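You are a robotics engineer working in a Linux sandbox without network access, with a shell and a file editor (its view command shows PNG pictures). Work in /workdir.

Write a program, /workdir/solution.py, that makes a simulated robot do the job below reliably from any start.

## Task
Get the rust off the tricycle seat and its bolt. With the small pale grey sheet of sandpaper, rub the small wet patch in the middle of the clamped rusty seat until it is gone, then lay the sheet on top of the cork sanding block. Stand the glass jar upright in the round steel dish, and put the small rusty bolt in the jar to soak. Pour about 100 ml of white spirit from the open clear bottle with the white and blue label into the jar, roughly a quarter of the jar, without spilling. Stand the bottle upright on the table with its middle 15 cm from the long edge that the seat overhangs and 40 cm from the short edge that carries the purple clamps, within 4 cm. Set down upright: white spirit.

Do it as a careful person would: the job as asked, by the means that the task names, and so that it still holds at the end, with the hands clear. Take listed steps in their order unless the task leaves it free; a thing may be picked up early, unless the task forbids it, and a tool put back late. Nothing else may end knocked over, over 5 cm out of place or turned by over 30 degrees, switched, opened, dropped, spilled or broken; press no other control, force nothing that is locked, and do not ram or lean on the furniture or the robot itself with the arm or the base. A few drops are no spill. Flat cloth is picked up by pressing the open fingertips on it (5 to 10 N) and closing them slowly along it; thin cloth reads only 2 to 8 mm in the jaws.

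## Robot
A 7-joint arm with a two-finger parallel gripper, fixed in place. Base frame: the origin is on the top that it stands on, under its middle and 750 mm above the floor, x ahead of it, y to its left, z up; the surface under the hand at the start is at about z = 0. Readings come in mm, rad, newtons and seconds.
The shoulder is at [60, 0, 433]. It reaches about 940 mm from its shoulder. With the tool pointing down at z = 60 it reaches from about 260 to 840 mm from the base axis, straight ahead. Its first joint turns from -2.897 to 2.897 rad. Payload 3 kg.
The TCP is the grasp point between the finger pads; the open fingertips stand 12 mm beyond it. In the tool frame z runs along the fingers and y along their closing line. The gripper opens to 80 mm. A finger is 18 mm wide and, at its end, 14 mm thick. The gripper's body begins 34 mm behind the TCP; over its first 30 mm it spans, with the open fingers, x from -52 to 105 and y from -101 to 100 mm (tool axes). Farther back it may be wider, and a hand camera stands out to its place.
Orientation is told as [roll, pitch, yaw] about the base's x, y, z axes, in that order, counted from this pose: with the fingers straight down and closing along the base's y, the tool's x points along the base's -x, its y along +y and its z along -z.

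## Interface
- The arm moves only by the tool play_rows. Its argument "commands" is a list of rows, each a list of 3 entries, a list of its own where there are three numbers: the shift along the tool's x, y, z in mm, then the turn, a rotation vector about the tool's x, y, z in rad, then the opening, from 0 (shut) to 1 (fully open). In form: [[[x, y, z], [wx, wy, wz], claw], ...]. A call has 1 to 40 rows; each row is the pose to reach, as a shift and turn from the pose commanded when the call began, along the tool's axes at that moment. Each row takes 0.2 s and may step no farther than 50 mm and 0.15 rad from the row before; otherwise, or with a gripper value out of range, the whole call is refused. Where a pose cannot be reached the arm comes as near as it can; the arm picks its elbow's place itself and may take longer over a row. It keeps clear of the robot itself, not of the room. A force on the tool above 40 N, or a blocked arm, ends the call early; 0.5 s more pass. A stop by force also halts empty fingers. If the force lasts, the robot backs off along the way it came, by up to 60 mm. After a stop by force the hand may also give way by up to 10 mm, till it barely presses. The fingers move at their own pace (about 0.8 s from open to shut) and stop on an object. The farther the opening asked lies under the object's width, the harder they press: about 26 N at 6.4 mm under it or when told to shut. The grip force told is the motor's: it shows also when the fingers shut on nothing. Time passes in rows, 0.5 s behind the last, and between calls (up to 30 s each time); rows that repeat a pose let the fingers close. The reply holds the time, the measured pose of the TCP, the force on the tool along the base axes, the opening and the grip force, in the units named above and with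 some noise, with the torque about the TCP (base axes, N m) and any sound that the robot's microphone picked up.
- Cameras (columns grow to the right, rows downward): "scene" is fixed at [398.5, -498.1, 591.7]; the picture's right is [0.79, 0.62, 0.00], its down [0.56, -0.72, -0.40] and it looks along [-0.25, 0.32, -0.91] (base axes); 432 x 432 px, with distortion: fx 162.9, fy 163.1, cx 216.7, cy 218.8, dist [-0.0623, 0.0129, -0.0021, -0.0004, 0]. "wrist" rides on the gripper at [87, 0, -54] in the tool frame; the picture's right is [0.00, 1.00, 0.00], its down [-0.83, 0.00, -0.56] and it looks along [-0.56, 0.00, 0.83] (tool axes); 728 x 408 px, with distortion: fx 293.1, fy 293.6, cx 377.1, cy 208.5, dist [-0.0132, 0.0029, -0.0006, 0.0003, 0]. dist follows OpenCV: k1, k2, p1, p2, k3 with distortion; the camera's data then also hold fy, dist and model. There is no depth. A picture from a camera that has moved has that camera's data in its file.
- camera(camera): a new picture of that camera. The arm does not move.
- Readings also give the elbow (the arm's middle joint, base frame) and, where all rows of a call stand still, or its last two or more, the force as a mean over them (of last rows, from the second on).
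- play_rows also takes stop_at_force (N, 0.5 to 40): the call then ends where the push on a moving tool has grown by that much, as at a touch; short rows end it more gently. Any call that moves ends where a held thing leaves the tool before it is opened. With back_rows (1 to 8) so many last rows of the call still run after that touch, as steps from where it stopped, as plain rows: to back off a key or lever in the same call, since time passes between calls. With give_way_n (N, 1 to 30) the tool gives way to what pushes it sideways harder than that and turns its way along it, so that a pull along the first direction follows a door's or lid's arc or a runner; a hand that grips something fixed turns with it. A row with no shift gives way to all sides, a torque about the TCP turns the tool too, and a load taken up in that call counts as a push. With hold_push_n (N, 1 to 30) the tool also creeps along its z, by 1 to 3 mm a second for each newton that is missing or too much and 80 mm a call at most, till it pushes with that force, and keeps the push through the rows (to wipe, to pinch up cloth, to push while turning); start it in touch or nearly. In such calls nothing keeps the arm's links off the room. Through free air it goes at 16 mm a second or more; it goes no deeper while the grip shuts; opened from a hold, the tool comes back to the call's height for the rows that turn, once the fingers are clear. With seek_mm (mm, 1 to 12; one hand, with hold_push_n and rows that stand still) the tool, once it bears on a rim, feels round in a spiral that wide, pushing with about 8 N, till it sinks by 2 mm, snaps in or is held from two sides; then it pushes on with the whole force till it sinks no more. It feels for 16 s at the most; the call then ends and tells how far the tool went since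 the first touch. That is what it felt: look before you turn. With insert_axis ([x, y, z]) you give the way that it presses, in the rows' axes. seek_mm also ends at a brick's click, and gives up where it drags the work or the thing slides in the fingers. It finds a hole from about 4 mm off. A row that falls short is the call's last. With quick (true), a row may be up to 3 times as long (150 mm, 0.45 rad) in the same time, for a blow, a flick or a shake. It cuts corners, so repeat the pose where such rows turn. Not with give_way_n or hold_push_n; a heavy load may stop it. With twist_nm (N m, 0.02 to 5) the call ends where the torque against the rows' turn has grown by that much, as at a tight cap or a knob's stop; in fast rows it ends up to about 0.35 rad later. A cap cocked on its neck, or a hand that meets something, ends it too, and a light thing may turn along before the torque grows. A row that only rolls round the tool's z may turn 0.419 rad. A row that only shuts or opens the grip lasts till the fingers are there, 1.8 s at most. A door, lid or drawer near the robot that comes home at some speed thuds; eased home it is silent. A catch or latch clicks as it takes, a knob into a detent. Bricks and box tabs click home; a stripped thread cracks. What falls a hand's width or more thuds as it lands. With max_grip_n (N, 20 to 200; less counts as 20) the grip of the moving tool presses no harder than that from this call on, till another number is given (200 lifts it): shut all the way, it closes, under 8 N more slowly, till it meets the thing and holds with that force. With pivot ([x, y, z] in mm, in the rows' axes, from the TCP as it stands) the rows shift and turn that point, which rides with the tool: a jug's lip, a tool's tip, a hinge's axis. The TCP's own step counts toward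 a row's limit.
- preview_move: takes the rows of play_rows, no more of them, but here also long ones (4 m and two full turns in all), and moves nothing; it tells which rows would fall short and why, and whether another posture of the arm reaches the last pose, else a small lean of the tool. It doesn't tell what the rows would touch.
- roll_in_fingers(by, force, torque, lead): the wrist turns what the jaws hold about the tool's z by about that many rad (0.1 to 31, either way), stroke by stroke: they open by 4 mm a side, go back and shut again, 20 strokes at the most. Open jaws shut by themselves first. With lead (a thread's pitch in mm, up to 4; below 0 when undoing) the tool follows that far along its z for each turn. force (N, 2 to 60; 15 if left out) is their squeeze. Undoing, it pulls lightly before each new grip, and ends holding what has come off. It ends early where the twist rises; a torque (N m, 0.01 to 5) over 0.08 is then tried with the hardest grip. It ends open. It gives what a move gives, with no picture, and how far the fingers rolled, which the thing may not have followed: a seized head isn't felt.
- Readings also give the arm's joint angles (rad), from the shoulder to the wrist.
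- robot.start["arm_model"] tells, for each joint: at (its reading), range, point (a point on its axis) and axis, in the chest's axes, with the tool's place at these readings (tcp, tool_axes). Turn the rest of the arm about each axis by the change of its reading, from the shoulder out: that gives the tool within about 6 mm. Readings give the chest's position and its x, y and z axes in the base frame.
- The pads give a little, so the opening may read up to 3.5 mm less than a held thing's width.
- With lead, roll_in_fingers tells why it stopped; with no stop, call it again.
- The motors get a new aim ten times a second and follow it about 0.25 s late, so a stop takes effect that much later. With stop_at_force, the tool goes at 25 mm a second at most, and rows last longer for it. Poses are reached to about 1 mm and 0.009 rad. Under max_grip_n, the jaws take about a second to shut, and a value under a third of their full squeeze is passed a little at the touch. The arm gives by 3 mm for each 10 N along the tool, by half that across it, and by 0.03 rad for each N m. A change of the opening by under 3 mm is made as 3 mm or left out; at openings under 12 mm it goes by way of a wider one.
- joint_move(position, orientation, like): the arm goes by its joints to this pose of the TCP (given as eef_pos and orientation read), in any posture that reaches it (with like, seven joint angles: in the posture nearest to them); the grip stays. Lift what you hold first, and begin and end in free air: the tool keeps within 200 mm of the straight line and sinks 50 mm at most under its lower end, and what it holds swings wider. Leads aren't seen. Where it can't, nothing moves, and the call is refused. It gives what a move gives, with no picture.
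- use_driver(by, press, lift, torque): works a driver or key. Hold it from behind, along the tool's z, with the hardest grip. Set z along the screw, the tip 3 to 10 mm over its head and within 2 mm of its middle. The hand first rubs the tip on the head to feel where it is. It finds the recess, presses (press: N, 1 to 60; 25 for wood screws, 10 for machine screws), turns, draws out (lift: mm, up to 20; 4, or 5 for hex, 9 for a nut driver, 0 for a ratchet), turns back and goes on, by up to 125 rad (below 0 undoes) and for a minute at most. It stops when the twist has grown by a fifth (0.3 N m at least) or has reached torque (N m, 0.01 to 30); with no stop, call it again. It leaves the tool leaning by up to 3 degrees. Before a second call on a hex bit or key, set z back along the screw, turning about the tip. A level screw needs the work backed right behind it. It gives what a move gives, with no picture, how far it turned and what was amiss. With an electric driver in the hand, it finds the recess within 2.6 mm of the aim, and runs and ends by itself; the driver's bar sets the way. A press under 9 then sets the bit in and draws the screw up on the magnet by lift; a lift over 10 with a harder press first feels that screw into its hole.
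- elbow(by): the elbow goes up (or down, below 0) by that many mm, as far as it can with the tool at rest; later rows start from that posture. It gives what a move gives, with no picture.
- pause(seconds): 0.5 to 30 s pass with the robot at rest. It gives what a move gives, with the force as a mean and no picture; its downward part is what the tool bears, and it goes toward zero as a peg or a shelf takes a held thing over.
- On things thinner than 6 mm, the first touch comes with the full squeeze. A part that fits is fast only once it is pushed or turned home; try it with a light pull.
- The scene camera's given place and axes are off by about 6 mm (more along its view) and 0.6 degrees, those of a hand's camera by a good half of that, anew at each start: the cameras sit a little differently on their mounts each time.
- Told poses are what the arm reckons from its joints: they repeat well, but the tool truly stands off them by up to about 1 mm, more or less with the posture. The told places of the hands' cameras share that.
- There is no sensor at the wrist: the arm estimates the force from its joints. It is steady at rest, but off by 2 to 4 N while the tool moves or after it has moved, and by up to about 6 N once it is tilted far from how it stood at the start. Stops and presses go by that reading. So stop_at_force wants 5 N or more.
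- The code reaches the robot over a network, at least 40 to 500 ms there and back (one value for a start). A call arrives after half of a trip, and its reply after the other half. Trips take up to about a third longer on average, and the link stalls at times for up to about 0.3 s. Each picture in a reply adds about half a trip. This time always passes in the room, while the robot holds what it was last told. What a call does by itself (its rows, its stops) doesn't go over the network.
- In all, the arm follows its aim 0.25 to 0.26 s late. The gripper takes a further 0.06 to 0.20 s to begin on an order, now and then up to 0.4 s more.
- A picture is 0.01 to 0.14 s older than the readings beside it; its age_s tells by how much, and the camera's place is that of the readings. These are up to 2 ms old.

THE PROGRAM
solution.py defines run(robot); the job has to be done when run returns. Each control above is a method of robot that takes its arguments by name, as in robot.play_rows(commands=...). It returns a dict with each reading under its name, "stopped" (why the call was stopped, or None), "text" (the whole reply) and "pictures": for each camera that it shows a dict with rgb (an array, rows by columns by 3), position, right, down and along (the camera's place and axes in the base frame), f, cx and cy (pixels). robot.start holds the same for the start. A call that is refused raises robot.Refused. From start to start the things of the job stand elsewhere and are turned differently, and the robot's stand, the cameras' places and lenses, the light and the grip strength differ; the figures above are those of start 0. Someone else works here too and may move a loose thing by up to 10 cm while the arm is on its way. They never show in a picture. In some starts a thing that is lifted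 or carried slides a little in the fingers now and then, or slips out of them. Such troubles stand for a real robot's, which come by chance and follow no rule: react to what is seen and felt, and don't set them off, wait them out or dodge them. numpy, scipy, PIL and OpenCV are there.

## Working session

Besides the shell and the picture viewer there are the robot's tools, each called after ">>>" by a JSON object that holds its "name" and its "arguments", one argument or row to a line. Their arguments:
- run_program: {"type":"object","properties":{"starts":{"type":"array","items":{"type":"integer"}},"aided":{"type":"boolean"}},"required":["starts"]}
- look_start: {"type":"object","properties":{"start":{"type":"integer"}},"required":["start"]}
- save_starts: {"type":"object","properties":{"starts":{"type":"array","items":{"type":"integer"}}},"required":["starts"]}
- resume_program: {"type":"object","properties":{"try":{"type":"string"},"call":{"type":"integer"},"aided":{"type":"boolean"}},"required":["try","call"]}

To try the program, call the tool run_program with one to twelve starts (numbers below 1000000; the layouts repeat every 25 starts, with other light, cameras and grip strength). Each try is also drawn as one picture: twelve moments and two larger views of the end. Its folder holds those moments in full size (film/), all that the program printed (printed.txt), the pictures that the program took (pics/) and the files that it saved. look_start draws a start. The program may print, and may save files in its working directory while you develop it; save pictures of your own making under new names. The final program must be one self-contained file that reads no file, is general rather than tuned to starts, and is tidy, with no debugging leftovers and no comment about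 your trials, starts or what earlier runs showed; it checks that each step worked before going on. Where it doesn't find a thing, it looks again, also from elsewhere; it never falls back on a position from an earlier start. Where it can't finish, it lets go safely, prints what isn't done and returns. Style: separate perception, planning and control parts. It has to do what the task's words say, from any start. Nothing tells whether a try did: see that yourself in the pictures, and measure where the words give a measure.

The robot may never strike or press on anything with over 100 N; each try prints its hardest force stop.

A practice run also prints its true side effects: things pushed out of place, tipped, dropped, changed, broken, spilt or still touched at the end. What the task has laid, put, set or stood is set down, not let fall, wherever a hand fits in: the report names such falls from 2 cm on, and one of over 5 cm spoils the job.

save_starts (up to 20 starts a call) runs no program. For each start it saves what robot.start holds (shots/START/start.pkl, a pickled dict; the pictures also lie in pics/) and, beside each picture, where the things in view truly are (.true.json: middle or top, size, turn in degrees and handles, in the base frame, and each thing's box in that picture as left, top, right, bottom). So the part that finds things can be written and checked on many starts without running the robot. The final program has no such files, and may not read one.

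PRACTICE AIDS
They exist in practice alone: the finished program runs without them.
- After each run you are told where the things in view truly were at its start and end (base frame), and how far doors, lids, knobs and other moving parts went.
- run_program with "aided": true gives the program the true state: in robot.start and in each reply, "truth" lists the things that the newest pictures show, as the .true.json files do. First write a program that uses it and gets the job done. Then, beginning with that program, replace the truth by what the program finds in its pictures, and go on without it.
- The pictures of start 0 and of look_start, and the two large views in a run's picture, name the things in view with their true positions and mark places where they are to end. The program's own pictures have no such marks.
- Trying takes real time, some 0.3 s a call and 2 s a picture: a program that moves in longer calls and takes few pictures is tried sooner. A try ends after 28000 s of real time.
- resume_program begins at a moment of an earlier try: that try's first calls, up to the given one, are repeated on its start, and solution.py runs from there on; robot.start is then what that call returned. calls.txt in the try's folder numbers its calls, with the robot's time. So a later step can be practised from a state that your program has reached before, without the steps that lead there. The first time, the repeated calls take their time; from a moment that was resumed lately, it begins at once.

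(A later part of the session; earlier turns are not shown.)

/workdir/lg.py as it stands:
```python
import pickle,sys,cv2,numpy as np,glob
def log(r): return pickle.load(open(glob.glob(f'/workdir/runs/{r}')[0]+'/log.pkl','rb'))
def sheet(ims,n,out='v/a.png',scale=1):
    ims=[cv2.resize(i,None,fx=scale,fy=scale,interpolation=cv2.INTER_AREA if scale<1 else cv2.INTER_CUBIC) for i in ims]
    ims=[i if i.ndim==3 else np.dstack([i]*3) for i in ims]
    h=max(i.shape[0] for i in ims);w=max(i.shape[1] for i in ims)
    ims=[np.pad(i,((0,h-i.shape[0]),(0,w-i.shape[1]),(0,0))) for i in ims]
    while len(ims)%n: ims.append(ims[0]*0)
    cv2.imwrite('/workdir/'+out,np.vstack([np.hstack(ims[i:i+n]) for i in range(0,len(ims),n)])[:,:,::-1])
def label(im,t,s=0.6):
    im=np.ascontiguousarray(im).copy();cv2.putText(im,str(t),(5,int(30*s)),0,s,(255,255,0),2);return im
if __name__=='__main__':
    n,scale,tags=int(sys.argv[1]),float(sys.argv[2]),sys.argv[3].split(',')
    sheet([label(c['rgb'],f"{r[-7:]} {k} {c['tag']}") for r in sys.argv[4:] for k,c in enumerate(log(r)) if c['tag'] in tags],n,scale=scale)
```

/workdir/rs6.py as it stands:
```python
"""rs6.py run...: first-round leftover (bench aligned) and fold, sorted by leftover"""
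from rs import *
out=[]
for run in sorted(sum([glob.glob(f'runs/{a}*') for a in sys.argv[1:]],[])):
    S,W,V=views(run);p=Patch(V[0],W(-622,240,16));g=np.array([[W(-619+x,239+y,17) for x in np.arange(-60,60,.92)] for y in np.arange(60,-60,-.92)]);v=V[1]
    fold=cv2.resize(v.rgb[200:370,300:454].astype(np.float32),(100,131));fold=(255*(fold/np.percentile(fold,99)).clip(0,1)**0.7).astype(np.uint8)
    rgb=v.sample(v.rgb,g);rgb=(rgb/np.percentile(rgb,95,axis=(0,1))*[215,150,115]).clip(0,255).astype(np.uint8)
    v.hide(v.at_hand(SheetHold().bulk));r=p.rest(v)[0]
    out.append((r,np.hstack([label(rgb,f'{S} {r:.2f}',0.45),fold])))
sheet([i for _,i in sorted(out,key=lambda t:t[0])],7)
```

View /workdir/v/ver093.png

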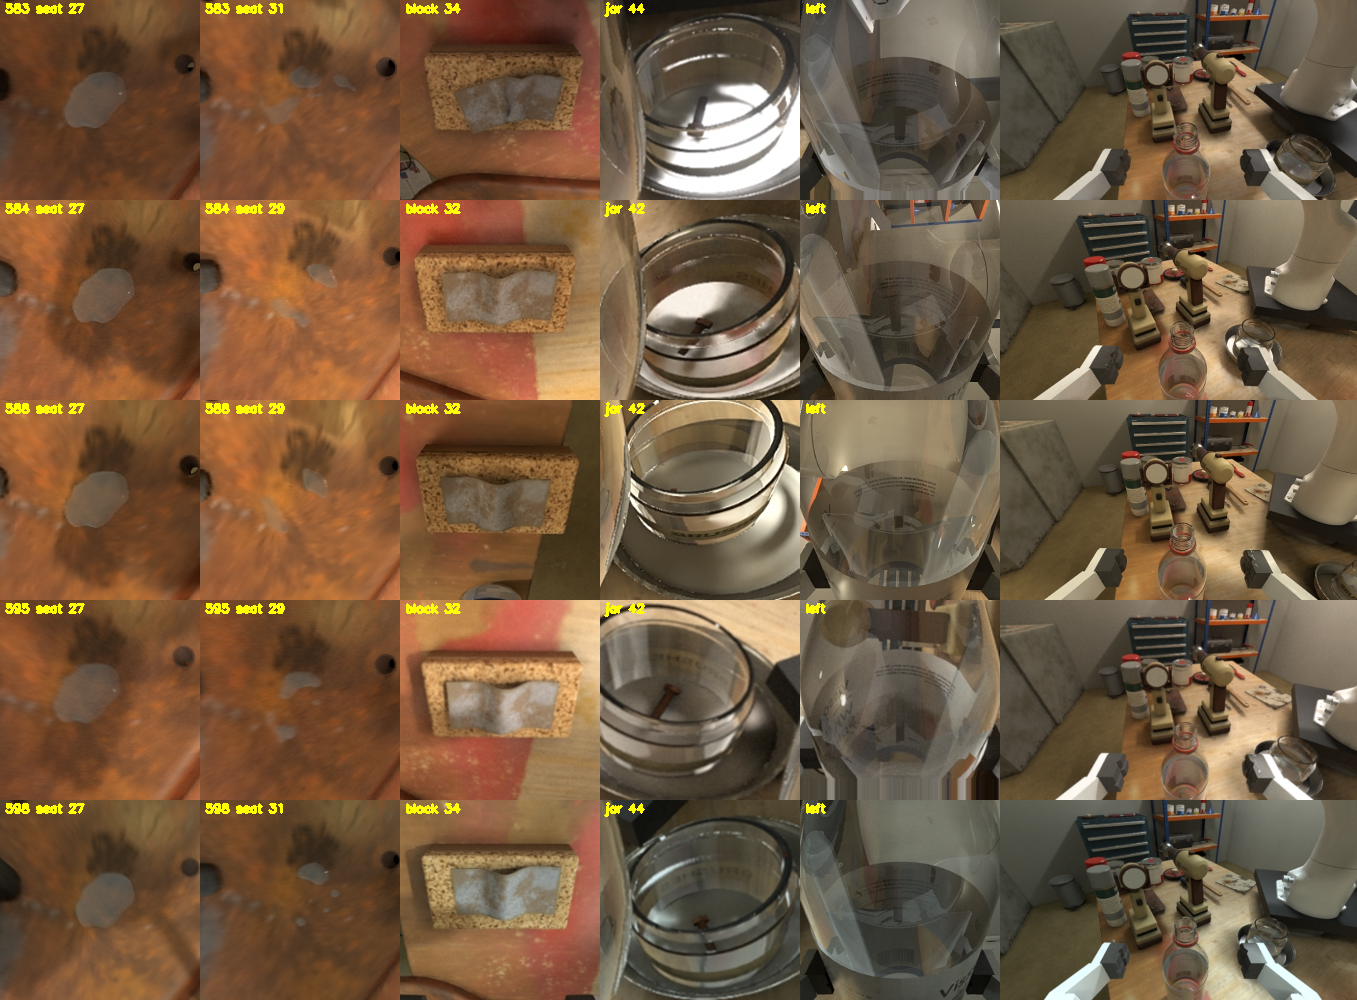

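View /workdir/v/rs093.png

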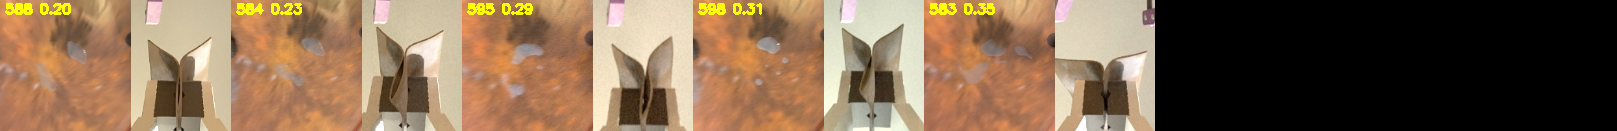

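```bash
cd /workdir && export OMP_NUM_THREADS=1 OPENBLAS_NUM_THREADS=1; ls runs/093_start588/pics | grep png | tr '\n' ' '; cat pv2.py; cat runs/093_start588/printed.txt
```

```text
000_scene.png 000_wrist.png 002_wrist.png 005_wrist.png 007_wrist.png 009_wrist.png 012_wrist.png 014_wrist.png 016_wrist.png 019_wrist.png 022_wrist.png 024_wrist.png 027_wrist.png 029_wrist.png 032_wrist.png 034_wrist.png 037_wrist.png 039_wrist.png 041_wrist.png 044_wrist.png 046_wrist.png 048_wrist.png 053_wrist.png 055_wrist.png 057_wrist.png 060_wrist.png 062_wrist.png 064_wrist.png 067_wrist.png 073_wrist.png 092_wrist.png 095_wrist.png 102_wrist.png 103_wrist.png 109_wrist.png 114_wrist.png 117_wrist.png 124_wrist.png 127_wrist.png 135_wrist.png 142_wrist.png 148_wrist.png 150_wrist.png 161_wrist.png 166_wrist.png 169_wrist.png 172_wrist.png 175_wrist.png 182_wrist.png 185_wrist.png 188_wrist.png 195_wrist.png 198_wrist.png 201_wrist.png 210_wrist.png """pv2.py RUN COLS SCALE n... : montage of saved pics"""
import sys,glob,cv2
from lg import sheet,label
run=glob.glob(f'/workdir/runs/{sys.argv[1]}*')[0]
sheet([label(cv2.imread(f'{run}/pics/{int(k):03d}_wrist.png')[:,:,::-1],k) for k in sys.argv[4:]],int(sys.argv[2]),scale=float(sys.argv[3]))
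All steps are carried out.
Left on the seat: wet spots that the soaked sheet does not take up, about 20% of the patch's area.
```

View /workdir/runs/093_start588/film.png

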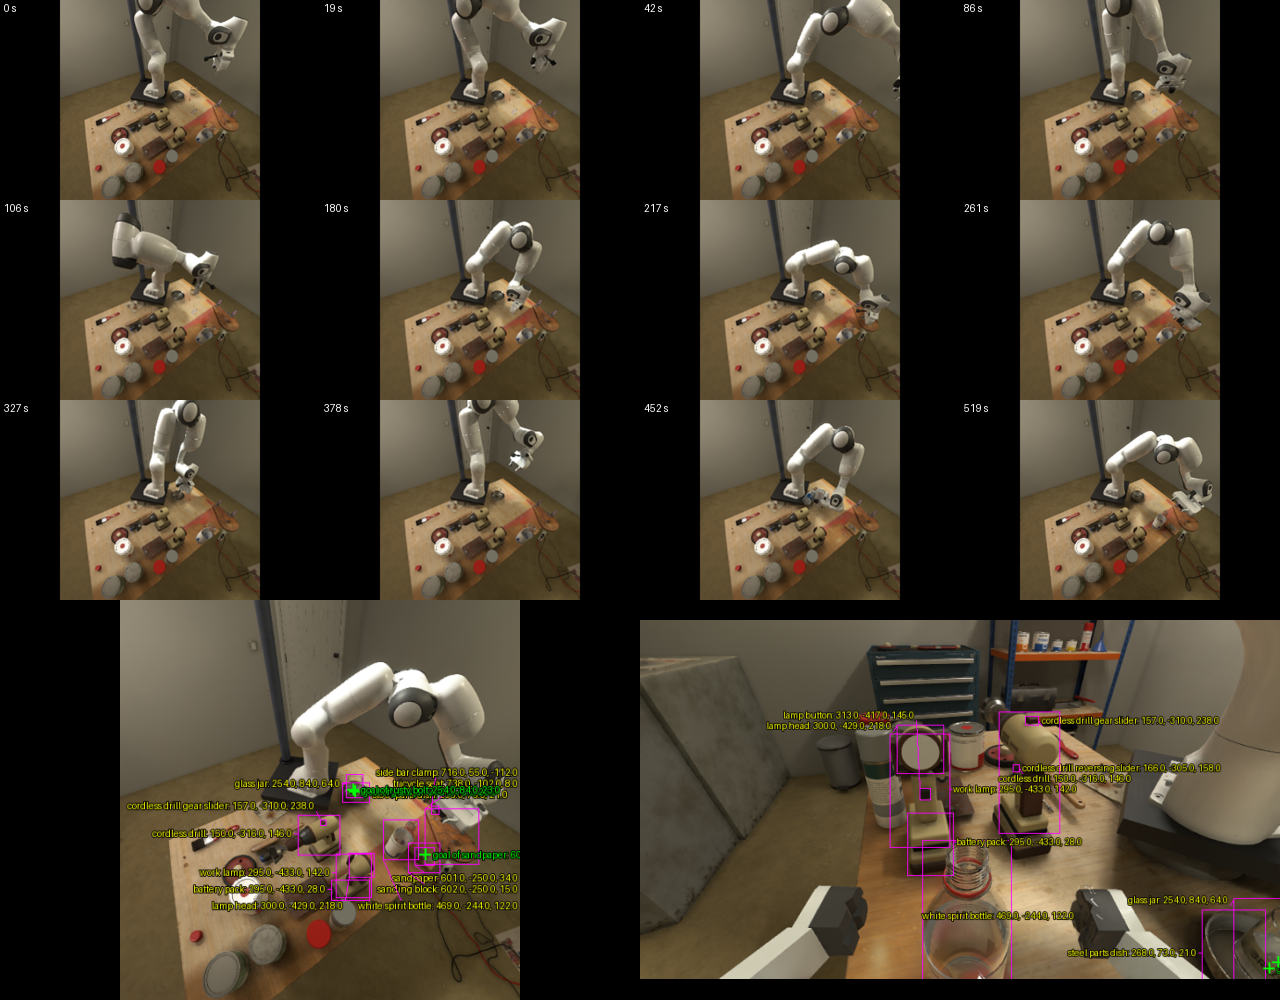

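```bash
cd /workdir && export OMP_NUM_THREADS=1 OPENBLAS_NUM_THREADS=1 && python pv2.py 093_start588 3 0.7 109 142 148 150 161 166 169 182 185
```

```text
(no output)
```

View /workdir/v/a.png

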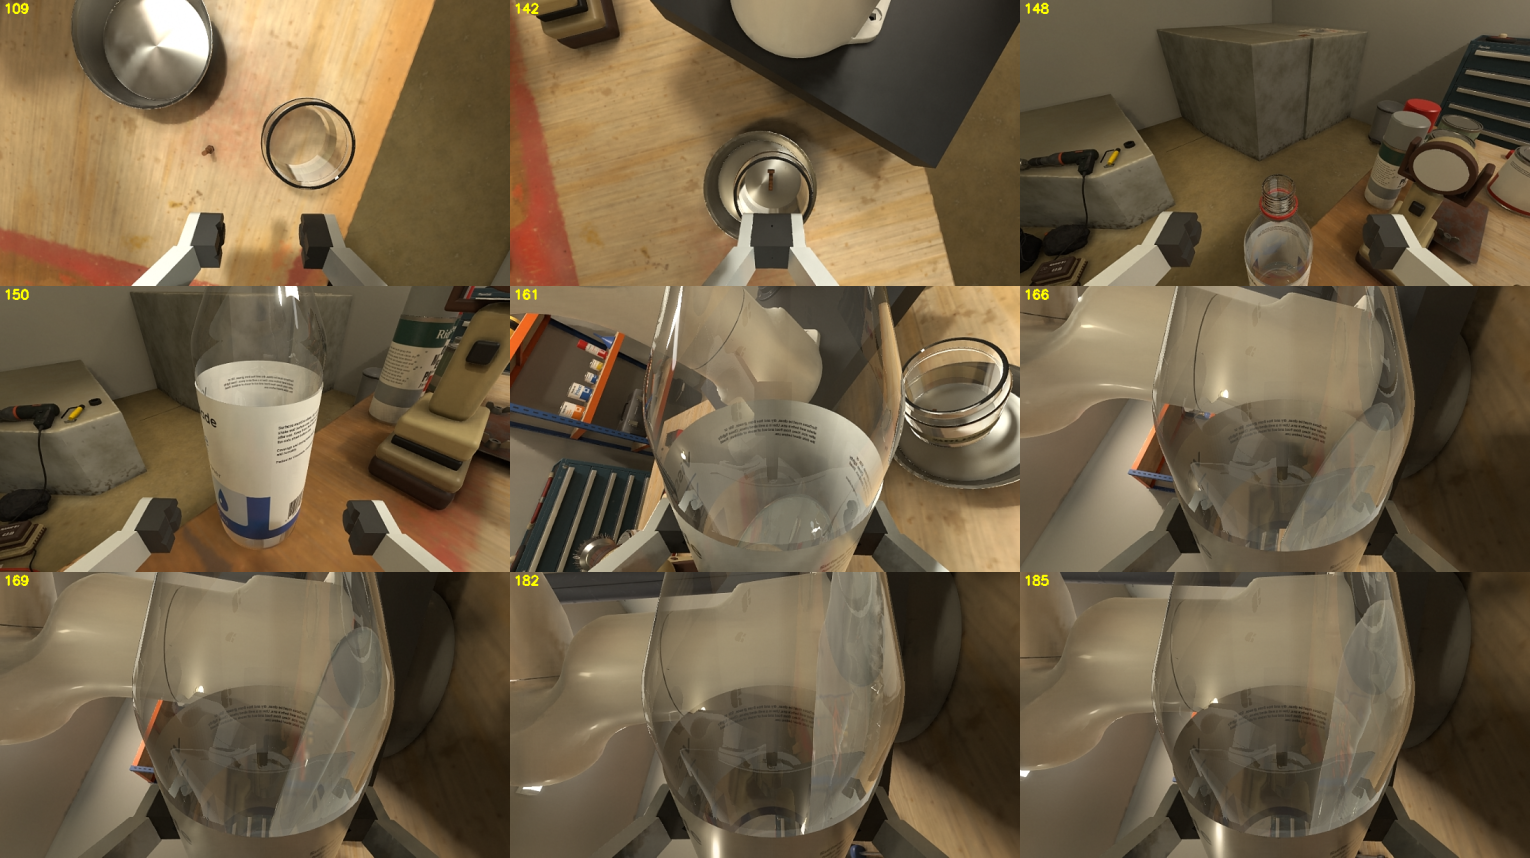

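```bash
cd /workdir && export OMP_NUM_THREADS=1 OPENBLAS_NUM_THREADS=1 && python pv2.py 093_start588 3 0.7 12 14 24 27 44 46 57 103 109
```

```text
(no output)
```

View /workdir/v/a.png

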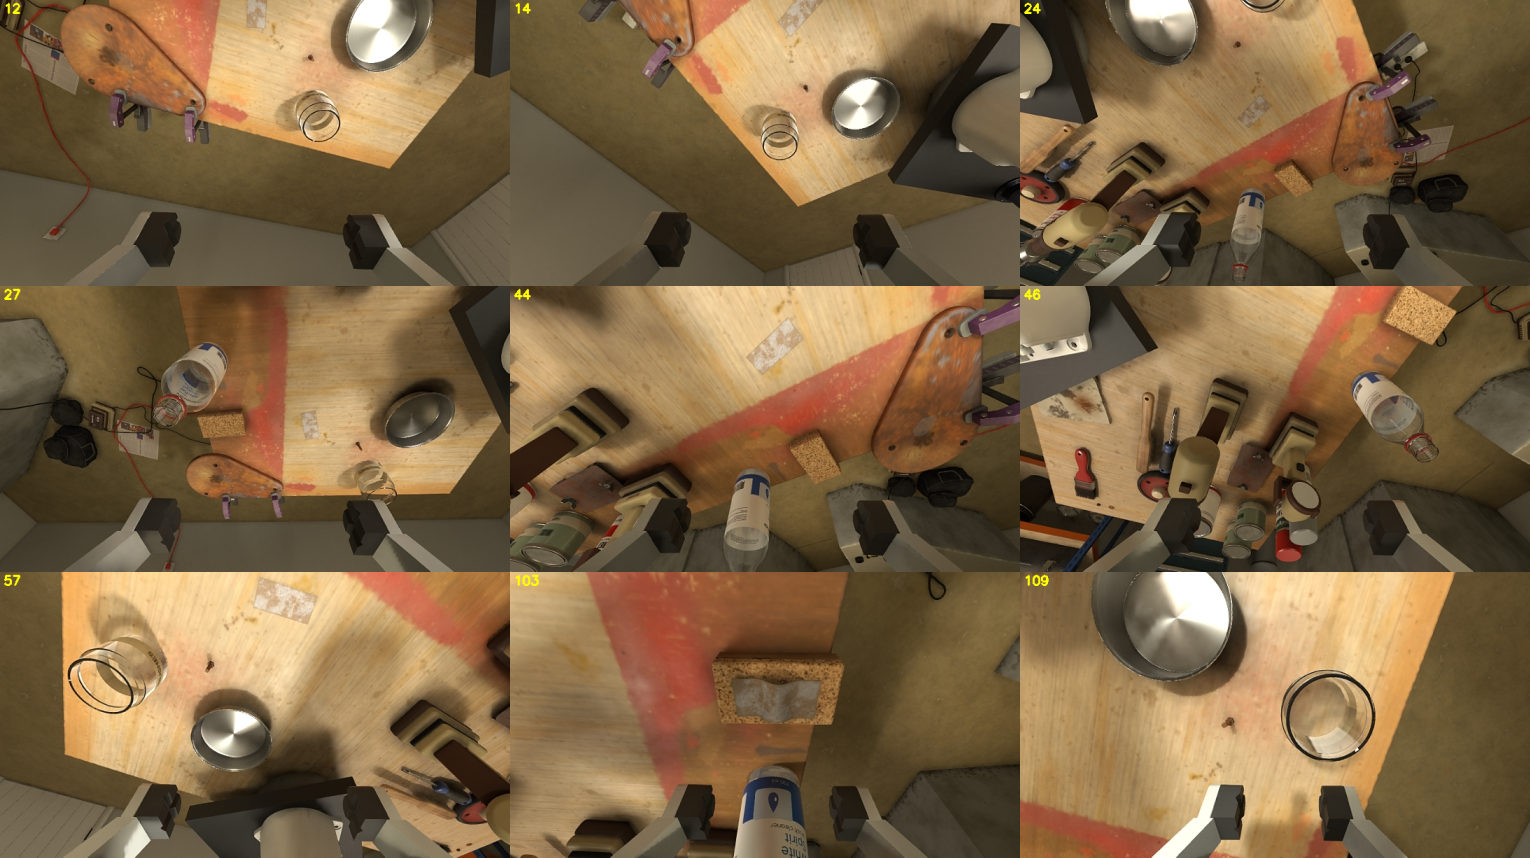

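>>> {"name": "run_program", "arguments": {
  "starts": [600,602,610,612,615]
}}

```text
start 600: the program ran to its end; ended at 625 s after 211 calls; force stops 0; side effects: none; picture: runs/094_start600/film.png
truly, at the start (base frame, mm): sandpaper middle [354.0, -184.0, 1.0], its own corners [[360.0, -138.0, 0.0], [315.0, -209.0, 0.0], [347.0, -229.0, 0.0], [392.0, -158.0, 0.0]], 100% lying open; sanding block middle [455.0, -281.0, 15.0], turned -117.0 degrees; glass jar middle [332.0, 158.0, 50.0], turned -11.0 degrees; steel parts dish middle [156.0, -243.0, 21.0], turned 32.0 degrees; white spirit bottle middle [367.0, -418.0, 122.0], turned 123.0 degrees; work table top [43.0, -495.0, 0.0], turned -135.0 degrees; side bar clamp middle [609.0, -51.0, -112.0], turned -122.0 degrees
truly, at the end (base frame, mm): sandpaper middle [456.0, -267.0, 34.0], its own corners [[457.0, -306.0, 30.0], [489.0, -243.0, 31.0], [453.0, -229.0, 31.0], [423.0, -289.0, 31.0]], 94% lying open; sanding block middle [455.0, -278.0, 15.0], turned -116.0 degrees; glass jar middle [155.0, -240.0, 64.0], turned -118.0 degrees; steel parts dish middle [156.0, -243.0, 21.0], turned 32.0 degrees; white spirit bottle middle [357.0, -353.0, 122.0], turned 48.0 degrees; work table top [43.0, -495.0, 0.0], turned -135.0 degrees; lamp head middle [194.0, -535.0, 218.0], turned to 0.0 degrees (shut -30.0, open 30.0); lamp button middle [207.0, -523.0, 145.0], slid to -0.0 (shut 0.0, open 4.0); work lamp middle [189.0, -539.0, 142.0], turned 43.0 degrees; tricycle seat middle [632.0, -208.0, 8.0], turned -135.0 degrees; cordless drill gear slider middle [51.0, -416.0, 238.0], slid to 0.0 (shut 0.0, open 14.0); cordless drill reversing slider middle [59.0, -412.0, 158.0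], slid to 0.0 (shut 0.0, open 6.0); cordless drill middle [44.0, -423.0, 146.0], turned -135.0 degrees; battery pack middle [189.0, -539.0, 28.0], turned 43.0 degrees; grey primer can cap middle [165.0, -667.0, 186.0], turned -125.0 degrees
truly, parts that move: lamp head turns from -30 (shut) to 30 (open) degrees: 0 at the start, 0 to 0 on the way, 0 at the end; lamp button slides from 0 (shut) to 4 (open) mm: -0 at the start, -0 to -0 on the way, -0 at the end; cordless drill gear slider slides from 0 (shut) to 14 (open) mm: 0 at the start, 0 to 0 on the way, 0 at the end; cordless drill wire brush turns from 0 (shut) to 360 (open) degrees: 0 at the start, 0 to 0 on the way, 0 at the end; side clamp release lever turns from 0 (shut) to 12 (open) degrees: -0 at the start, -0 to -0 on the way, -0 at the end; corner clamp release lever turns from 0 (shut) to 12 (open) degrees: -0 at the start, -0 to -0 on the way, -0 at the end; side clamp jaw slides from 0 (shut) to 195 (open) mm: 45.6 at the start, 45.6 to 45.6 on the way, 45.6 at the end; corner clamp jaw slides from 0 (shut) to 195 (open) mm: 45.6 at the start, 45.6 to 45.6 on the way, 45.6 at the end
Trouble: the hand met something on its way to the jar
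All steps are carried out.
Left on the seat: wet spots that the soaked sheet does not take up, about 38% of the patch's area.

start 602: the program ran to its end; ended at 586 s after 211 calls; force stops 0; side effects: none; picture: runs/094_start602/film.png
truly, at the start (base frame, mm): sandpaper middle [380.0, 470.0, 1.0], its own corners [[352.0, 507.0, 0.0], [371.0, 425.0, 0.0], [408.0, 433.0, 0.0], [389.0, 515.0, 0.0]], 100% lying open; sanding block middle [504.0, 465.0, 15.0], turned -16.0 degrees; glass jar middle [148.0, 621.0, 50.0], turned 83.0 degrees; steel parts dish middle [132.0, 373.0, 21.0], turned -69.0 degrees; white spirit bottle middle [472.0, 312.0, 122.0], turned 32.0 degrees; work table top [380.0, 30.0, 0.0], turned -90.0 degrees; lamp head middle [515.0, 109.0, 218.0], turned to 0.0 degrees (shut -30.0, open 30.0); grey primer can cap middle [588.0, -5.0, 186.0], turned -80.0 degrees; work lamp middle [515.0, 102.0, 142.0], turned 88.0 degrees; cordless drill middle [330.0, 82.0, 146.0], turned -90.0 degrees; red paint can cap middle [592.0, -90.0, 186.0], turned -105.0 degrees; cordless drill wire brush middle [330.0, -63.0, 202.0], turned to 0.0 degrees (shut 0.0, open 360.0); grey primer spray can middle [588.0, -5.0, 90.0], turned -80.0 degrees; battery pack middle [515.0, 102.0, 28.0], turned 88.0 degrees; wing nut middle [455.0, 18.0, 28.0], turned -90.0 degrees; red paint spray can middle [592.0, -90.0, 90.0], turned -105.0 degrees
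truly, at the end (base frame, mm): sanding block middle [505.0, 465.0, 15.0], turned -16.0 degrees; glass jar middle [133.0, 374.0, 64.0], turned 37.0 degrees; steel parts dish middle [132.0, 373.0, 21.0], turned -69.0 degrees; white spirit bottle middle [496.0, 355.0, 122.0], turned 60.0 degrees; work table top [380.0, 30.0, 0.0], turned -90.0 degrees; lamp head middle [515.0, 109.0, 218.0], turned to 0.0 degrees (shut -30.0, open 30.0); lamp button middle [516.0, 126.0, 145.0], slid to -0.0 (shut 0.0, open 4.0); cordless drill gear slider middle [330.0, 92.0, 238.0], slid to 0.0 (shut 0.0, open 14.0); cordless drill reversing slider middle [333.0, 101.0, 158.0], slid to 0.0 (shut 0.0, open 6.0); cordless drill middle [330.0, 82.0, 146.0], turned -90.0 degrees; work lamp middle [515.0, 102.0, 142.0], turned 88.0 degrees; battery pack middle [515.0, 102.0, 28.0], turned 88.0 degrees; tricycle seat middle [594.0, 650.0, 8.0], turned -90.0 degrees; battery pack middle [330.0, 110.0, 28.0], turned -90.0 degrees; grey primer can cap middle [588.0, -5.0, 186.0], turned -80.0 degrees
truly, parts that move: lamp head turns from -30 (shut) to 30 (open) degrees: 0 at the start, 0 to 0 on the way, 0 at the end; cordless drill wire brush turns from 0 (shut) to 360 (open) degrees: 0 at the start, 0 to 0 on the way, 0 at the end; cordless drill gear slider slides from 0 (shut) to 14 (open) mm: 0 at the start, 0 to 0 on the way, 0 at the end; lamp button slides from 0 (shut) to 4 (open) mm: -0 at the start, -0 to -0 on the way, -0 at the end; cordless drill reversing slider slides from 0 (shut) to 6 (open) mm: 0 at the start, 0 to 0 on the way, 0 at the end; cordless drill trigger slides from 0 (shut) to 9 (open) mm: -0 at the start, -0 to -0 on the way, -0 at the end; side clamp release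 lever turns from 0 (shut) to 12 (open) degrees: -0 at the start, -0 to -0 on the way, -0 at the end; side clamp jaw slides from 0 (shut) to 195 (open) mm: 45.6 at the start, 45.6 to 45.6 on the way, 45.6 at the end
All steps are carried out.
Left on the seat: wet spots that the soaked sheet does not take up, about 41% of the patch's area.

start 610: the program ran to its end; ended at 562 s after 208 calls; force stops 0; side effects: none; picture: runs/094_start610/film.png
truly, at the start (base frame, mm): sandpaper middle [380.0, -130.0, 1.0], its own corners [[352.0, -93.0, 0.0], [371.0, -175.0, 0.0], [408.0, -167.0, 0.0], [389.0, -85.0, 0.0]], 100% lying open; sanding block middle [586.0, -142.0, 15.0], turned -24.0 degrees; glass jar middle [354.0, 0.0, 50.0], turned 33.0 degrees; steel parts dish middle [169.0, -255.0, 21.0], turned 99.0 degrees; rusty bolt middle [461.0, -82.0, 15.0], turned 98.0 degrees; white spirit bottle middle [386.0, -334.0, 122.0], turned 90.0 degrees; work table top [380.0, -570.0, 0.0], turned -90.0 degrees; tricycle seat middle [594.0, 50.0, 8.0], turned -90.0 degrees; side bar clamp middle [467.0, 145.0, -112.0], turned -77.0 degrees
truly, at the end (base frame, mm): sandpaper middle [578.0, -142.0, 34.0], its own corners [[535.0, -143.0, 37.0], [606.0, -175.0, 35.0], [621.0, -140.0, 35.0], [552.0, -109.0, 37.0]], 100% lying open; sanding block middle [583.0, -141.0, 15.0], turned -24.0 degrees; glass jar middle [170.0, -255.0, 64.0], turned -30.0 degrees; steel parts dish middle [169.0, -255.0, 21.0], turned 99.0 degrees; white spirit bottle middle [504.0, -246.0, 122.0], turned 61.0 degrees; work table top [380.0, -570.0, 0.0], turned -90.0 degrees; lamp head middle [515.0, -491.0, 218.0], turned to 0.0 degrees (shut -30.0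, open 30.0); lamp button middle [516.0, -474.0, 145.0], slid to -0.0 (shut 0.0, open 4.0); work lamp middle [515.0, -498.0, 142.0], turned 88.0 degrees; tricycle seat middle [594.0, 50.0, 8.0], turned -90.0 degrees; cordless drill gear slider middle [330.0, -508.0, 238.0], slid to 0.0 (shut 0.0, open 14.0); cordless drill reversing slider middle [333.0, -499.0, 158.0], slid to 0.0 (shut 0.0, open 6.0); battery pack middle [515.0, -498.0, 28.0], turned 88.0 degrees; cordless drill middle [330.0, -518.0, 146.0], turned -90.0 degrees; grey primer can cap middle [588.0, -605.0, 186.0], turned -80.0 degrees
truly, parts that move: side clamp release lever turns from 0 (shut) to 12 (open) degrees: -0 at the start, -0 to -0 on the way, -0 at the end; cordless drill gear slider slides from 0 (shut) to 14 (open) mm: 0 at the start, 0 to 0 on the way, 0 at the end; lamp head turns from -30 (shut) to 30 (open) degrees: 0 at the start, 0 to 0 on the way, 0 at the end; lamp button slides from 0 (shut) to 4 (open) mm: -0 at the start, -0 to -0 on the way, -0 at the end; cordless drill reversing slider slides from 0 (shut) to 6 (open) mm: 0 at the start, 0 to 0 on the way, 0 at the end; side clamp jaw slides from 0 (shut) to 195 (open) mm: 45.6 at the start, 45.6 to 45.6 on the way, 45.6 at the end; corner clamp jaw slides from 0 (shut) to 195 (open) mm: 45.6 at the start, 45.6 to 45.6 on the way, 45.6 at the end; corner clamp release lever turns from 0 (shut) to 12 (open) degrees: -0 at the start, -0 to -0 on the way, -0 at the end
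All steps are carried out.
Left on the seat: wet spots that the soaked sheet does not take up, about 39% of the patch's area.

start 612: the program ran to its end; ended at 606 s after 209 calls; force stops 0; side effects: none; picture: runs/094_start612/film.png
truly, at the start (base frame, mm): sandpaper middle [380.0, 70.0, 1.0], its own corners [[352.0, 107.0, 0.0], [371.0, 25.0, 0.0], [408.0, 33.0, 0.0], [389.0, 115.0, 0.0]], 100% lying open; sanding block middle [470.0, 56.0, 15.0], turned 13.0 degrees; glass jar middle [107.0, 275.0, 50.0], turned -153.0 degrees; steel parts dish middle [168.0, -203.0, 21.0], turned -82.0 degrees; white spirit bottle middle [498.0, -163.0, 122.0], turned -175.0 degrees; work table top [380.0, -370.0, 0.0], turned -90.0 degrees; cordless drill gear slider middle [330.0, -308.0, 238.0], slid to 0.0 (shut 0.0, open 14.0); lamp head middle [515.0, -291.0, 218.0], turned to 0.0 degrees (shut -30.0, open 30.0); cordless drill middle [330.0, -318.0, 146.0], turned -90.0 degrees; lamp button middle [516.0, -274.0, 145.0], slid to -0.0 (shut 0.0, open 4.0); cordless drill wire brush middle [330.0, -463.0, 202.0], turned to 0.0 degrees (shut 0.0, open 360.0); grey primer can cap middle [588.0, -405.0, 186.0], turned -80.0 degrees; work lamp middle [515.0, -298.0, 142.0], turned 88.0 degrees; red paint can cap middle [592.0, -490.0, 186.0], turned -105.0 degrees; battery pack middle [330.0, -290.0, 28.0], turned -90.0 degrees; grey primer spray can middle [588.0, -405.0, 90.0], turned -80.0 degrees
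truly, at the end (base frame, mm): sandpaper middle [471.0, 51.0, 34.0], its own corners [[505.0, 77.0, 34.0], [429.0, 62.0, 35.0], [437.0, 25.0, 35.0], [512.0, 39.0, 35.0]], 100% lying open; sanding block middle [469.0, 56.0, 15.0], turned 13.0 degrees; glass jar middle [176.0, -214.0, 64.0], turned -175.0 degrees; steel parts dish middle [168.0, -203.0, 21.0], turned -82.0 degrees; white spirit bottle middle [503.0, -48.0, 122.0], turned -176.0 degrees; work table top [380.0, -370.0, 0.0], turned -90.0 degrees; lamp head middle [515.0, -291.0, 218.0], turned to 0.0 degrees (shut -30.0, open 30.0); lamp button middle [516.0, -274.0, 145.0], slid to -0.0 (shut 0.0, open 4.0); work lamp middle [515.0, -298.0, 142.0], turned 88.0 degrees; tricycle seat middle [594.0, 250.0, 8.0], turned -90.0 degrees; cordless drill gear slider middle [330.0, -308.0, 238.0], slid to 0.0 (shut 0.0, open 14.0); cordless drill reversing slider middle [333.0, -299.0, 158.0], slid to 0.0 (shut 0.0, open 6.0); battery pack middle [515.0, -298.0, 28.0], turned 88.0 degrees; cordless drill middle [330.0, -318.0, 146.0], turned -90.0 degrees; grey primer can cap middle [588.0, -405.0, 186.0], turned -80.0 degrees
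truly, parts that move: cordless drill gear slider slides from 0 (shut) to 14 (open) mm: 0 at the start, 0 to 0 on the way, 0 at the end; lamp head turns from -30 (shut) to 30 (open) degrees: 0 at the start, 0 to 0 on the way, 0 at the end; lamp button slides from 0 (shut) to 4 (open) mm: -0 at the start, -0 to -0 on the way, -0 at the end; cordless drill wire brush turns from 0 (shut) to 360 (open) degrees: 0 at the start, 0 to 0 on the way, 0 at the end; cordless drill reversing slider slides from 0 (shut) to 6 (open) mm: 0 at the start, 0 to 0 on the way, 0 at the end; side clamp release lever turns from 0 (shut) to 12 (open) degrees: -0 at the start, -0 to -0 on the way, -0 at the end; corner clamp release lever turns from 0 (shut) to 12 (open) degrees: -0 at the start, -0 to -0 on the way, -0 at the end; side clamp jaw slides from 0 (shut) to 195 (open) mm: 45.6 at the start, 45.6 to 45.6 on the way, 45.6 at the end
Trouble: the hand met something on its way to the jar
All steps are carried out.
Left on the seat: wet spots that the soaked sheet does not take up, about 33% of the patch's area.

start 615: the program ran to its end; ended at 507 s after 180 calls; force stops 0; side effects: none; picture: runs/094_start615/film.png
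truly, at the start (base frame, mm): sandpaper middle [380.0, 370.0, 1.0], its own corners [[352.0, 407.0, 0.0], [371.0, 325.0, 0.0], [408.0, 333.0, 0.0], [389.0, 415.0, 0.0]], 100% lying open; sanding block middle [500.0, 373.0, 15.0], turned -31.0 degrees; glass jar middle [153.0, 281.0, 50.0], turned 100.0 degrees; steel parts dish middle [319.0, 196.0, 21.0], turned -79.0 degrees; rusty bolt middle [298.0, 395.0, 15.0], turned -125.0 degrees; white spirit bottle middle [540.0, 224.0, 122.0], turned -142.0 degrees; work table top [380.0, -70.0, 0.0], turned -90.0 degrees
truly, at the end (base frame, mm): sanding block middle [499.0, 373.0, 15.0], turned -30.0 degrees; glass jar middle [318.0, 197.0, 64.0], turned 78.0 degrees; steel parts dish middle [319.0, 196.0, 21.0], turned -79.0 degrees; white spirit bottle middle [498.0, 258.0, 122.0], turned -179.0 degrees; work table top [380.0, -70.0, 0.0], turned -90.0 degrees; lamp head middle [515.0, 9.0, 218.0], turned to 0.0 degrees (shut -30.0, open 30.0); lamp button middle [516.0, 26.0, 145.0], slid to -0.0 (shut 0.0, open 4.0); work lamp middle [515.0, 2.0, 142.0], turned 88.0 degrees; cordless drill gear slider middle [330.0, -8.0, 238.0], slid to 0.0 (shut 0.0, open 14.0); cordless drill reversing slider middle [333.0, 1.0, 158.0], slid to 0.0 (shut 0.0, open 6.0); tricycle seat middle [594.0, 550.0, 8.0], turned -90.0 degrees; cordless drill middle [330.0, -18.0, 146.0], turned -90.0 degrees; battery pack middle [515.0, 2.0, 28.0], turned 88.0 degrees; battery pack middle [330.0, 10.0, 28.0], turned -90.0 degrees; side bar clamp middle [467.0, 645.0, -112.0], turned -77.0 degrees
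truly, parts that move: lamp head turns from -30 (shut) to 30 (open) degrees: 0 at the start, 0 to 0 on the way, 0 at the end; cordless drill gear slider slides from 0 (shut) to 14 (open) mm: 0 at the start, 0 to 0 on the way, 0 at the end; lamp button slides from 0 (shut) to 4 (open) mm: -0 at the start, -0 to -0 on the way, -0 at the end; cordless drill reversing slider slides from 0 (shut) to 6 (open) mm: 0 at the start, 0 to 0 on the way, 0 at the end; cordless drill wire brush turns from 0 (shut) to 360 (open) degrees: 0 at the start, 0 to 0 on the way, 0 at the end; side clamp release lever turns from 0 (shut) to 12 (open) degrees: -0 at the start, -0 to -0 on the way, -0 at the end; corner clamp release lever turns from 0 (shut) to 12 (open) degrees: -0 at the start, -0 to -0 on the way, -0 at the end; side clamp jaw slides from 0 (shut) to 195 (open) mm: 45.6 at the start, 45.6 to 45.6 on the way, 45.6 at the end
All steps are carried out.
Left on the seat: wet spots that the soaked sheet does not take up, about 39% of the patch's area.
```

```bash
cd /workdir && export OMP_NUM_THREADS=1 OPENBLAS_NUM_THREADS=1; python ver.py 094 && cp v/a.png v/ver094.png && python rs6.py 094 && cp v/a.png v/rs094.png; grep -n "met something" -B32 -A22 src/t_job.py | sed -n 1,170p
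```

```text
600 goal [ 354. -354.] 137.5(1.3) -> 42.5(1.2) poured 95.0 rounds 2
602 goal [500. 350.] 135.0(1.0) -> 35.0(1.0) poured 100.0 rounds 3
610 goal [ 500. -250.] 132.5(1.1) -> 32.5(1.2) poured 100.0 rounds 3
612 goal [500. -50.] 140.0(1.1) -> 37.5(1.1) poured 102.5 rounds 3
615 goal [500. 250.] 147.5(1.4) -> 42.5(1.1) poured 105.0 rounds 2
149-        except self.troubles as trouble:
150-            print("Trouble in backing off:", trouble)
151-
152-    def let_go(self):
153-        """Sets down what is held on a free part of the bench."""
154-        hold = self.scout.hold
155-        if hold is not None:
156-            spots = self.scene.bare_spots(hold.NAME)
157-            self.set_down(self.scout.go([[hold.put(spot, self.scout.obstacles())] for spot in spots])[1])
158-
159-    def pick(self, holds, then):
160-        """Takes a thing, unless it is held, in the hold that best suits the stages that follow."""
161-        if self.scout.hold is not None:
162-            return self.scout.hold
163-        arm, name = self.arm, holds[0].NAME
164-        arm.grip(holds[0].OPENING)
165-
166-        def ways(thing):
167-            return [[hold.take(thing, self.scene.obstacles(name)), *then(hold)] for hold in holds]
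168-
169-        way, (_, near, grasp, *_, lifted) = self.scout.approach(name, ways)
170-        hold = holds[way]
171-        arm.opening = hold.OPENING
172-        arm.move(near, step=25)
173-        if name == "sheet":
174-            arm.touch(grasp, 6)
175-            arm.pinch(at_height(lifted[:3] - grasp[:3], 0), next(self.pinch_depths))
176-        else:
177-            if name == "bottle":
178-                grasp = self.line_up(hold, grasp)
179-            if (arm.feel(grasp, 6.0, 8.0) or 0) > 4:
180-                self.scene.unsure.add(name)
181:                raise Trouble(f"the hand met something on its way to the {name}")
182-            arm.grip(hold.WIDTHS[1] + 4 if name != "bottle" else FULL_OPENING)
183-            arm.shut(hold.SQUEEZE)
184-        self.scout.hold = hold
185-        self.check_grip()
186-        if name == "jar":
187-            self.check_side(hold)
188-        if self.scene.things[name].place[2] == 0:
189-            self.scene.vacated.setdefault(name, self.scene.things[name].place)
190-        arm.move(raised(arm.pose, lifted[2] - arm.place[2]), step=10)
191-        self.check_grip()
192-        return hold
193-
194-    def check_side(self, hold):
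195-        """Lets go of the jar if it has been moved so that its opposite wall is in the fingers."""
196-        planned = self.scene.things["jar"].place
197-        here, opposite = jar_fits(self.scout.view(), [planned, at_height(2 * self.arm.place - planned, planned[2])])
198-        if opposite > here + 0.15:
199-            self.arm.grip(hold.OPENING)
200-            raise Trouble("the jar stands on the wrong side of the fingers")
201-
202-    def line_up(self, hold, grasp):
203-        """Centres the open fingers on the bottle from right before it; returns the pose for the grasp."""
```

View /workdir/v/ver094.png

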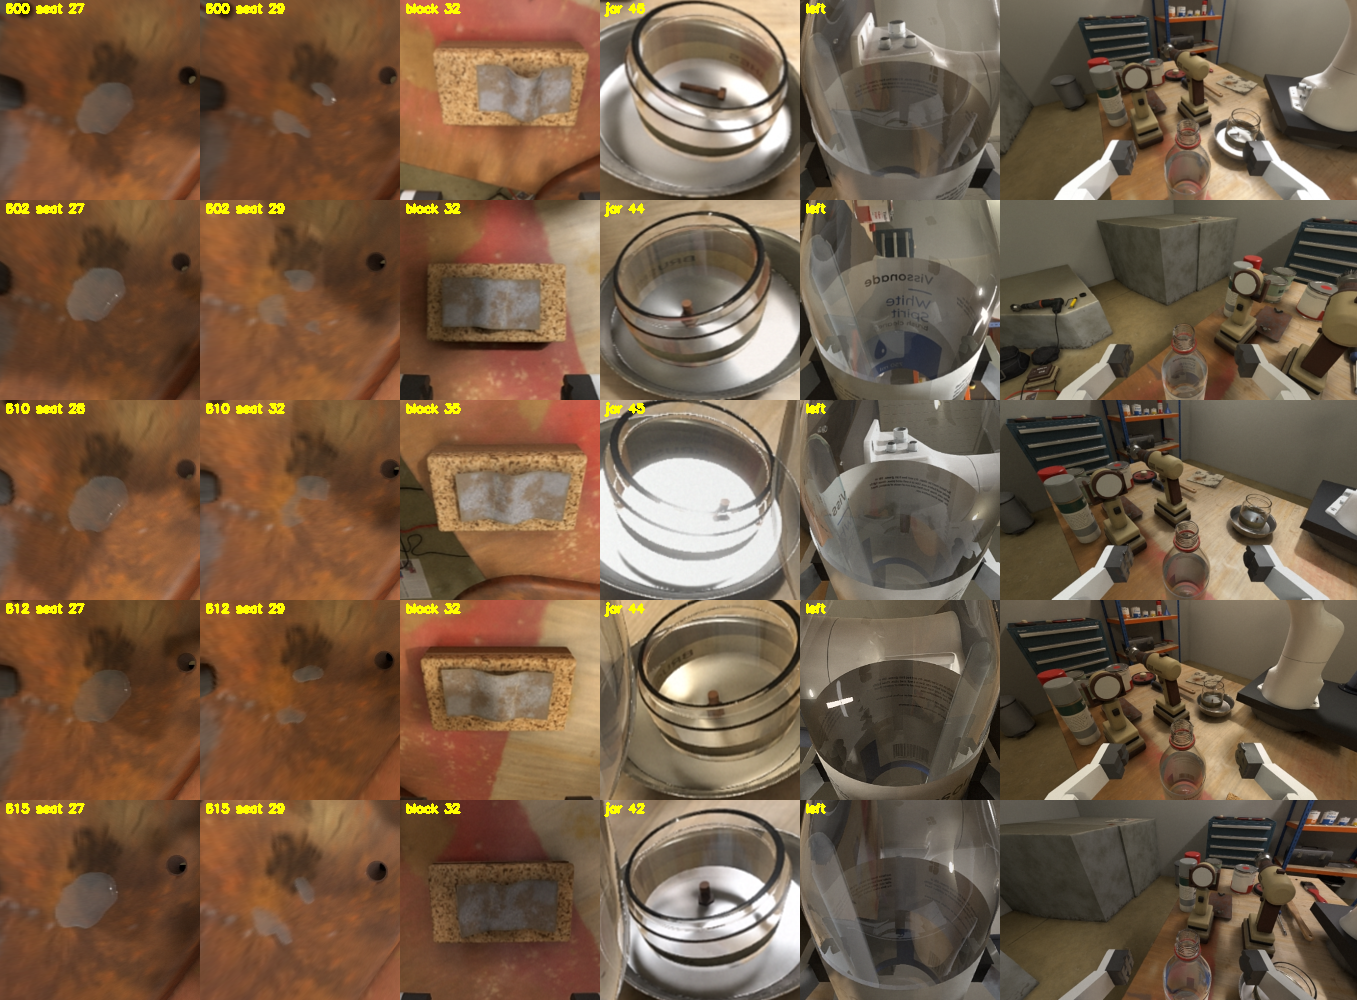

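View /workdir/v/rs094.png

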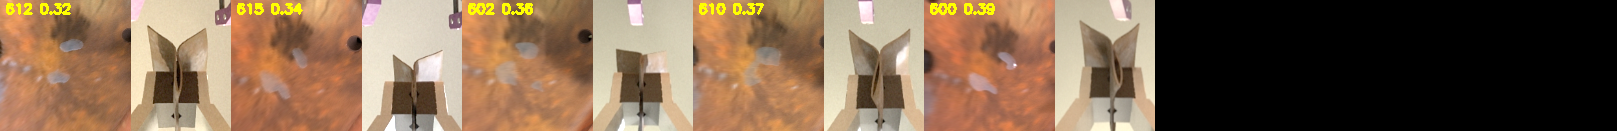

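```bash
cd /workdir && export OMP_NUM_THREADS=1 OPENBLAS_NUM_THREADS=1 && for r in 600 612; do ls runs/094_start$r/pics | grep png | sed 's/_wrist.png//' | tr '\n' ' '; echo; done; sed -n 85,125p runs/094_start600/calls.txt | cut -c1-150
```

```text
000_scene.png 000 003 005 007 010 012 014 017 019 022 024 027 029 032 034 037 039 042 044 049 051 056 058 061 063 066 068 071 075 096 099 106 107 111 126 130 137 144 149 152 159 162 170 177 183 185 196 200 203 207 210 216 220 223 230 234 237 245 
000_scene.png 000 003 005 007 010 012 014 017 019 024 026 029 031 034 036 039 041 043 046 048 051 056 058 060 063 065 067 070 074 095 097 104 105 110 120 125 130 135 141 145 153 160 166 168 179 184 187 190 193 200 203 206 214 217 220 227 230 233 243 
85 263.6 s camera
86 264.8 s camera
87 286.7 s play_rows
88 296.7 s play_rows
89 296.9 s camera
90 299.8 s play_rows
91 301.7 s play_rows
92 303.1 s play_rows
93 304.2 s play_rows
94 306.3 s play_rows
95 312.3 s play_rows
96 314.1 s play_rows
97 317.3 s play_rows
98 318.6 s play_rows
99 319.9 s play_rows
100 321.4 s play_rows
101 323.1 s play_rows
102 323.3 s camera
103 325.9 s play_rows
104 352.6 s play_rows
105 352.8 s camera
106 354.7 s play_rows
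107 356.4 s play_rows
108 357.6 s play_rows
109 359.5 s play_rows
110 361.2 s play_rows
111 369.9 s play_rows
112 370.0 s camera
113 371.8 s play_rows
114 403.7 s play_rows
115 407.3 s joint_move
116 409.2 s play_rows
117 409.4 s camera
118 411.3 s play_rows
119 413.4 s play_rows
120 414.7 s play_rows
121 416.2 s play_rows
122 416.4 s camera
123 418.1 s play_rows
124 423.2 s play_rows
125 423.4 s camera
```

```bash
cd /workdir && export OMP_NUM_THREADS=1 OPENBLAS_NUM_THREADS=1 && python pv2.py 094_start600 4 0.5 111 126 130 137 && cp v/a.png v/b1.png && python pv2.py 094_start612 4 0.5 110 120 125 130 && python -c "
import cv2,numpy as np
a=cv2.imread('v/b1.png');b=cv2.imread('v/a.png');cv2.imwrite('v/a.png',np.vstack([a,b]))"
```

```text
(no output)
```

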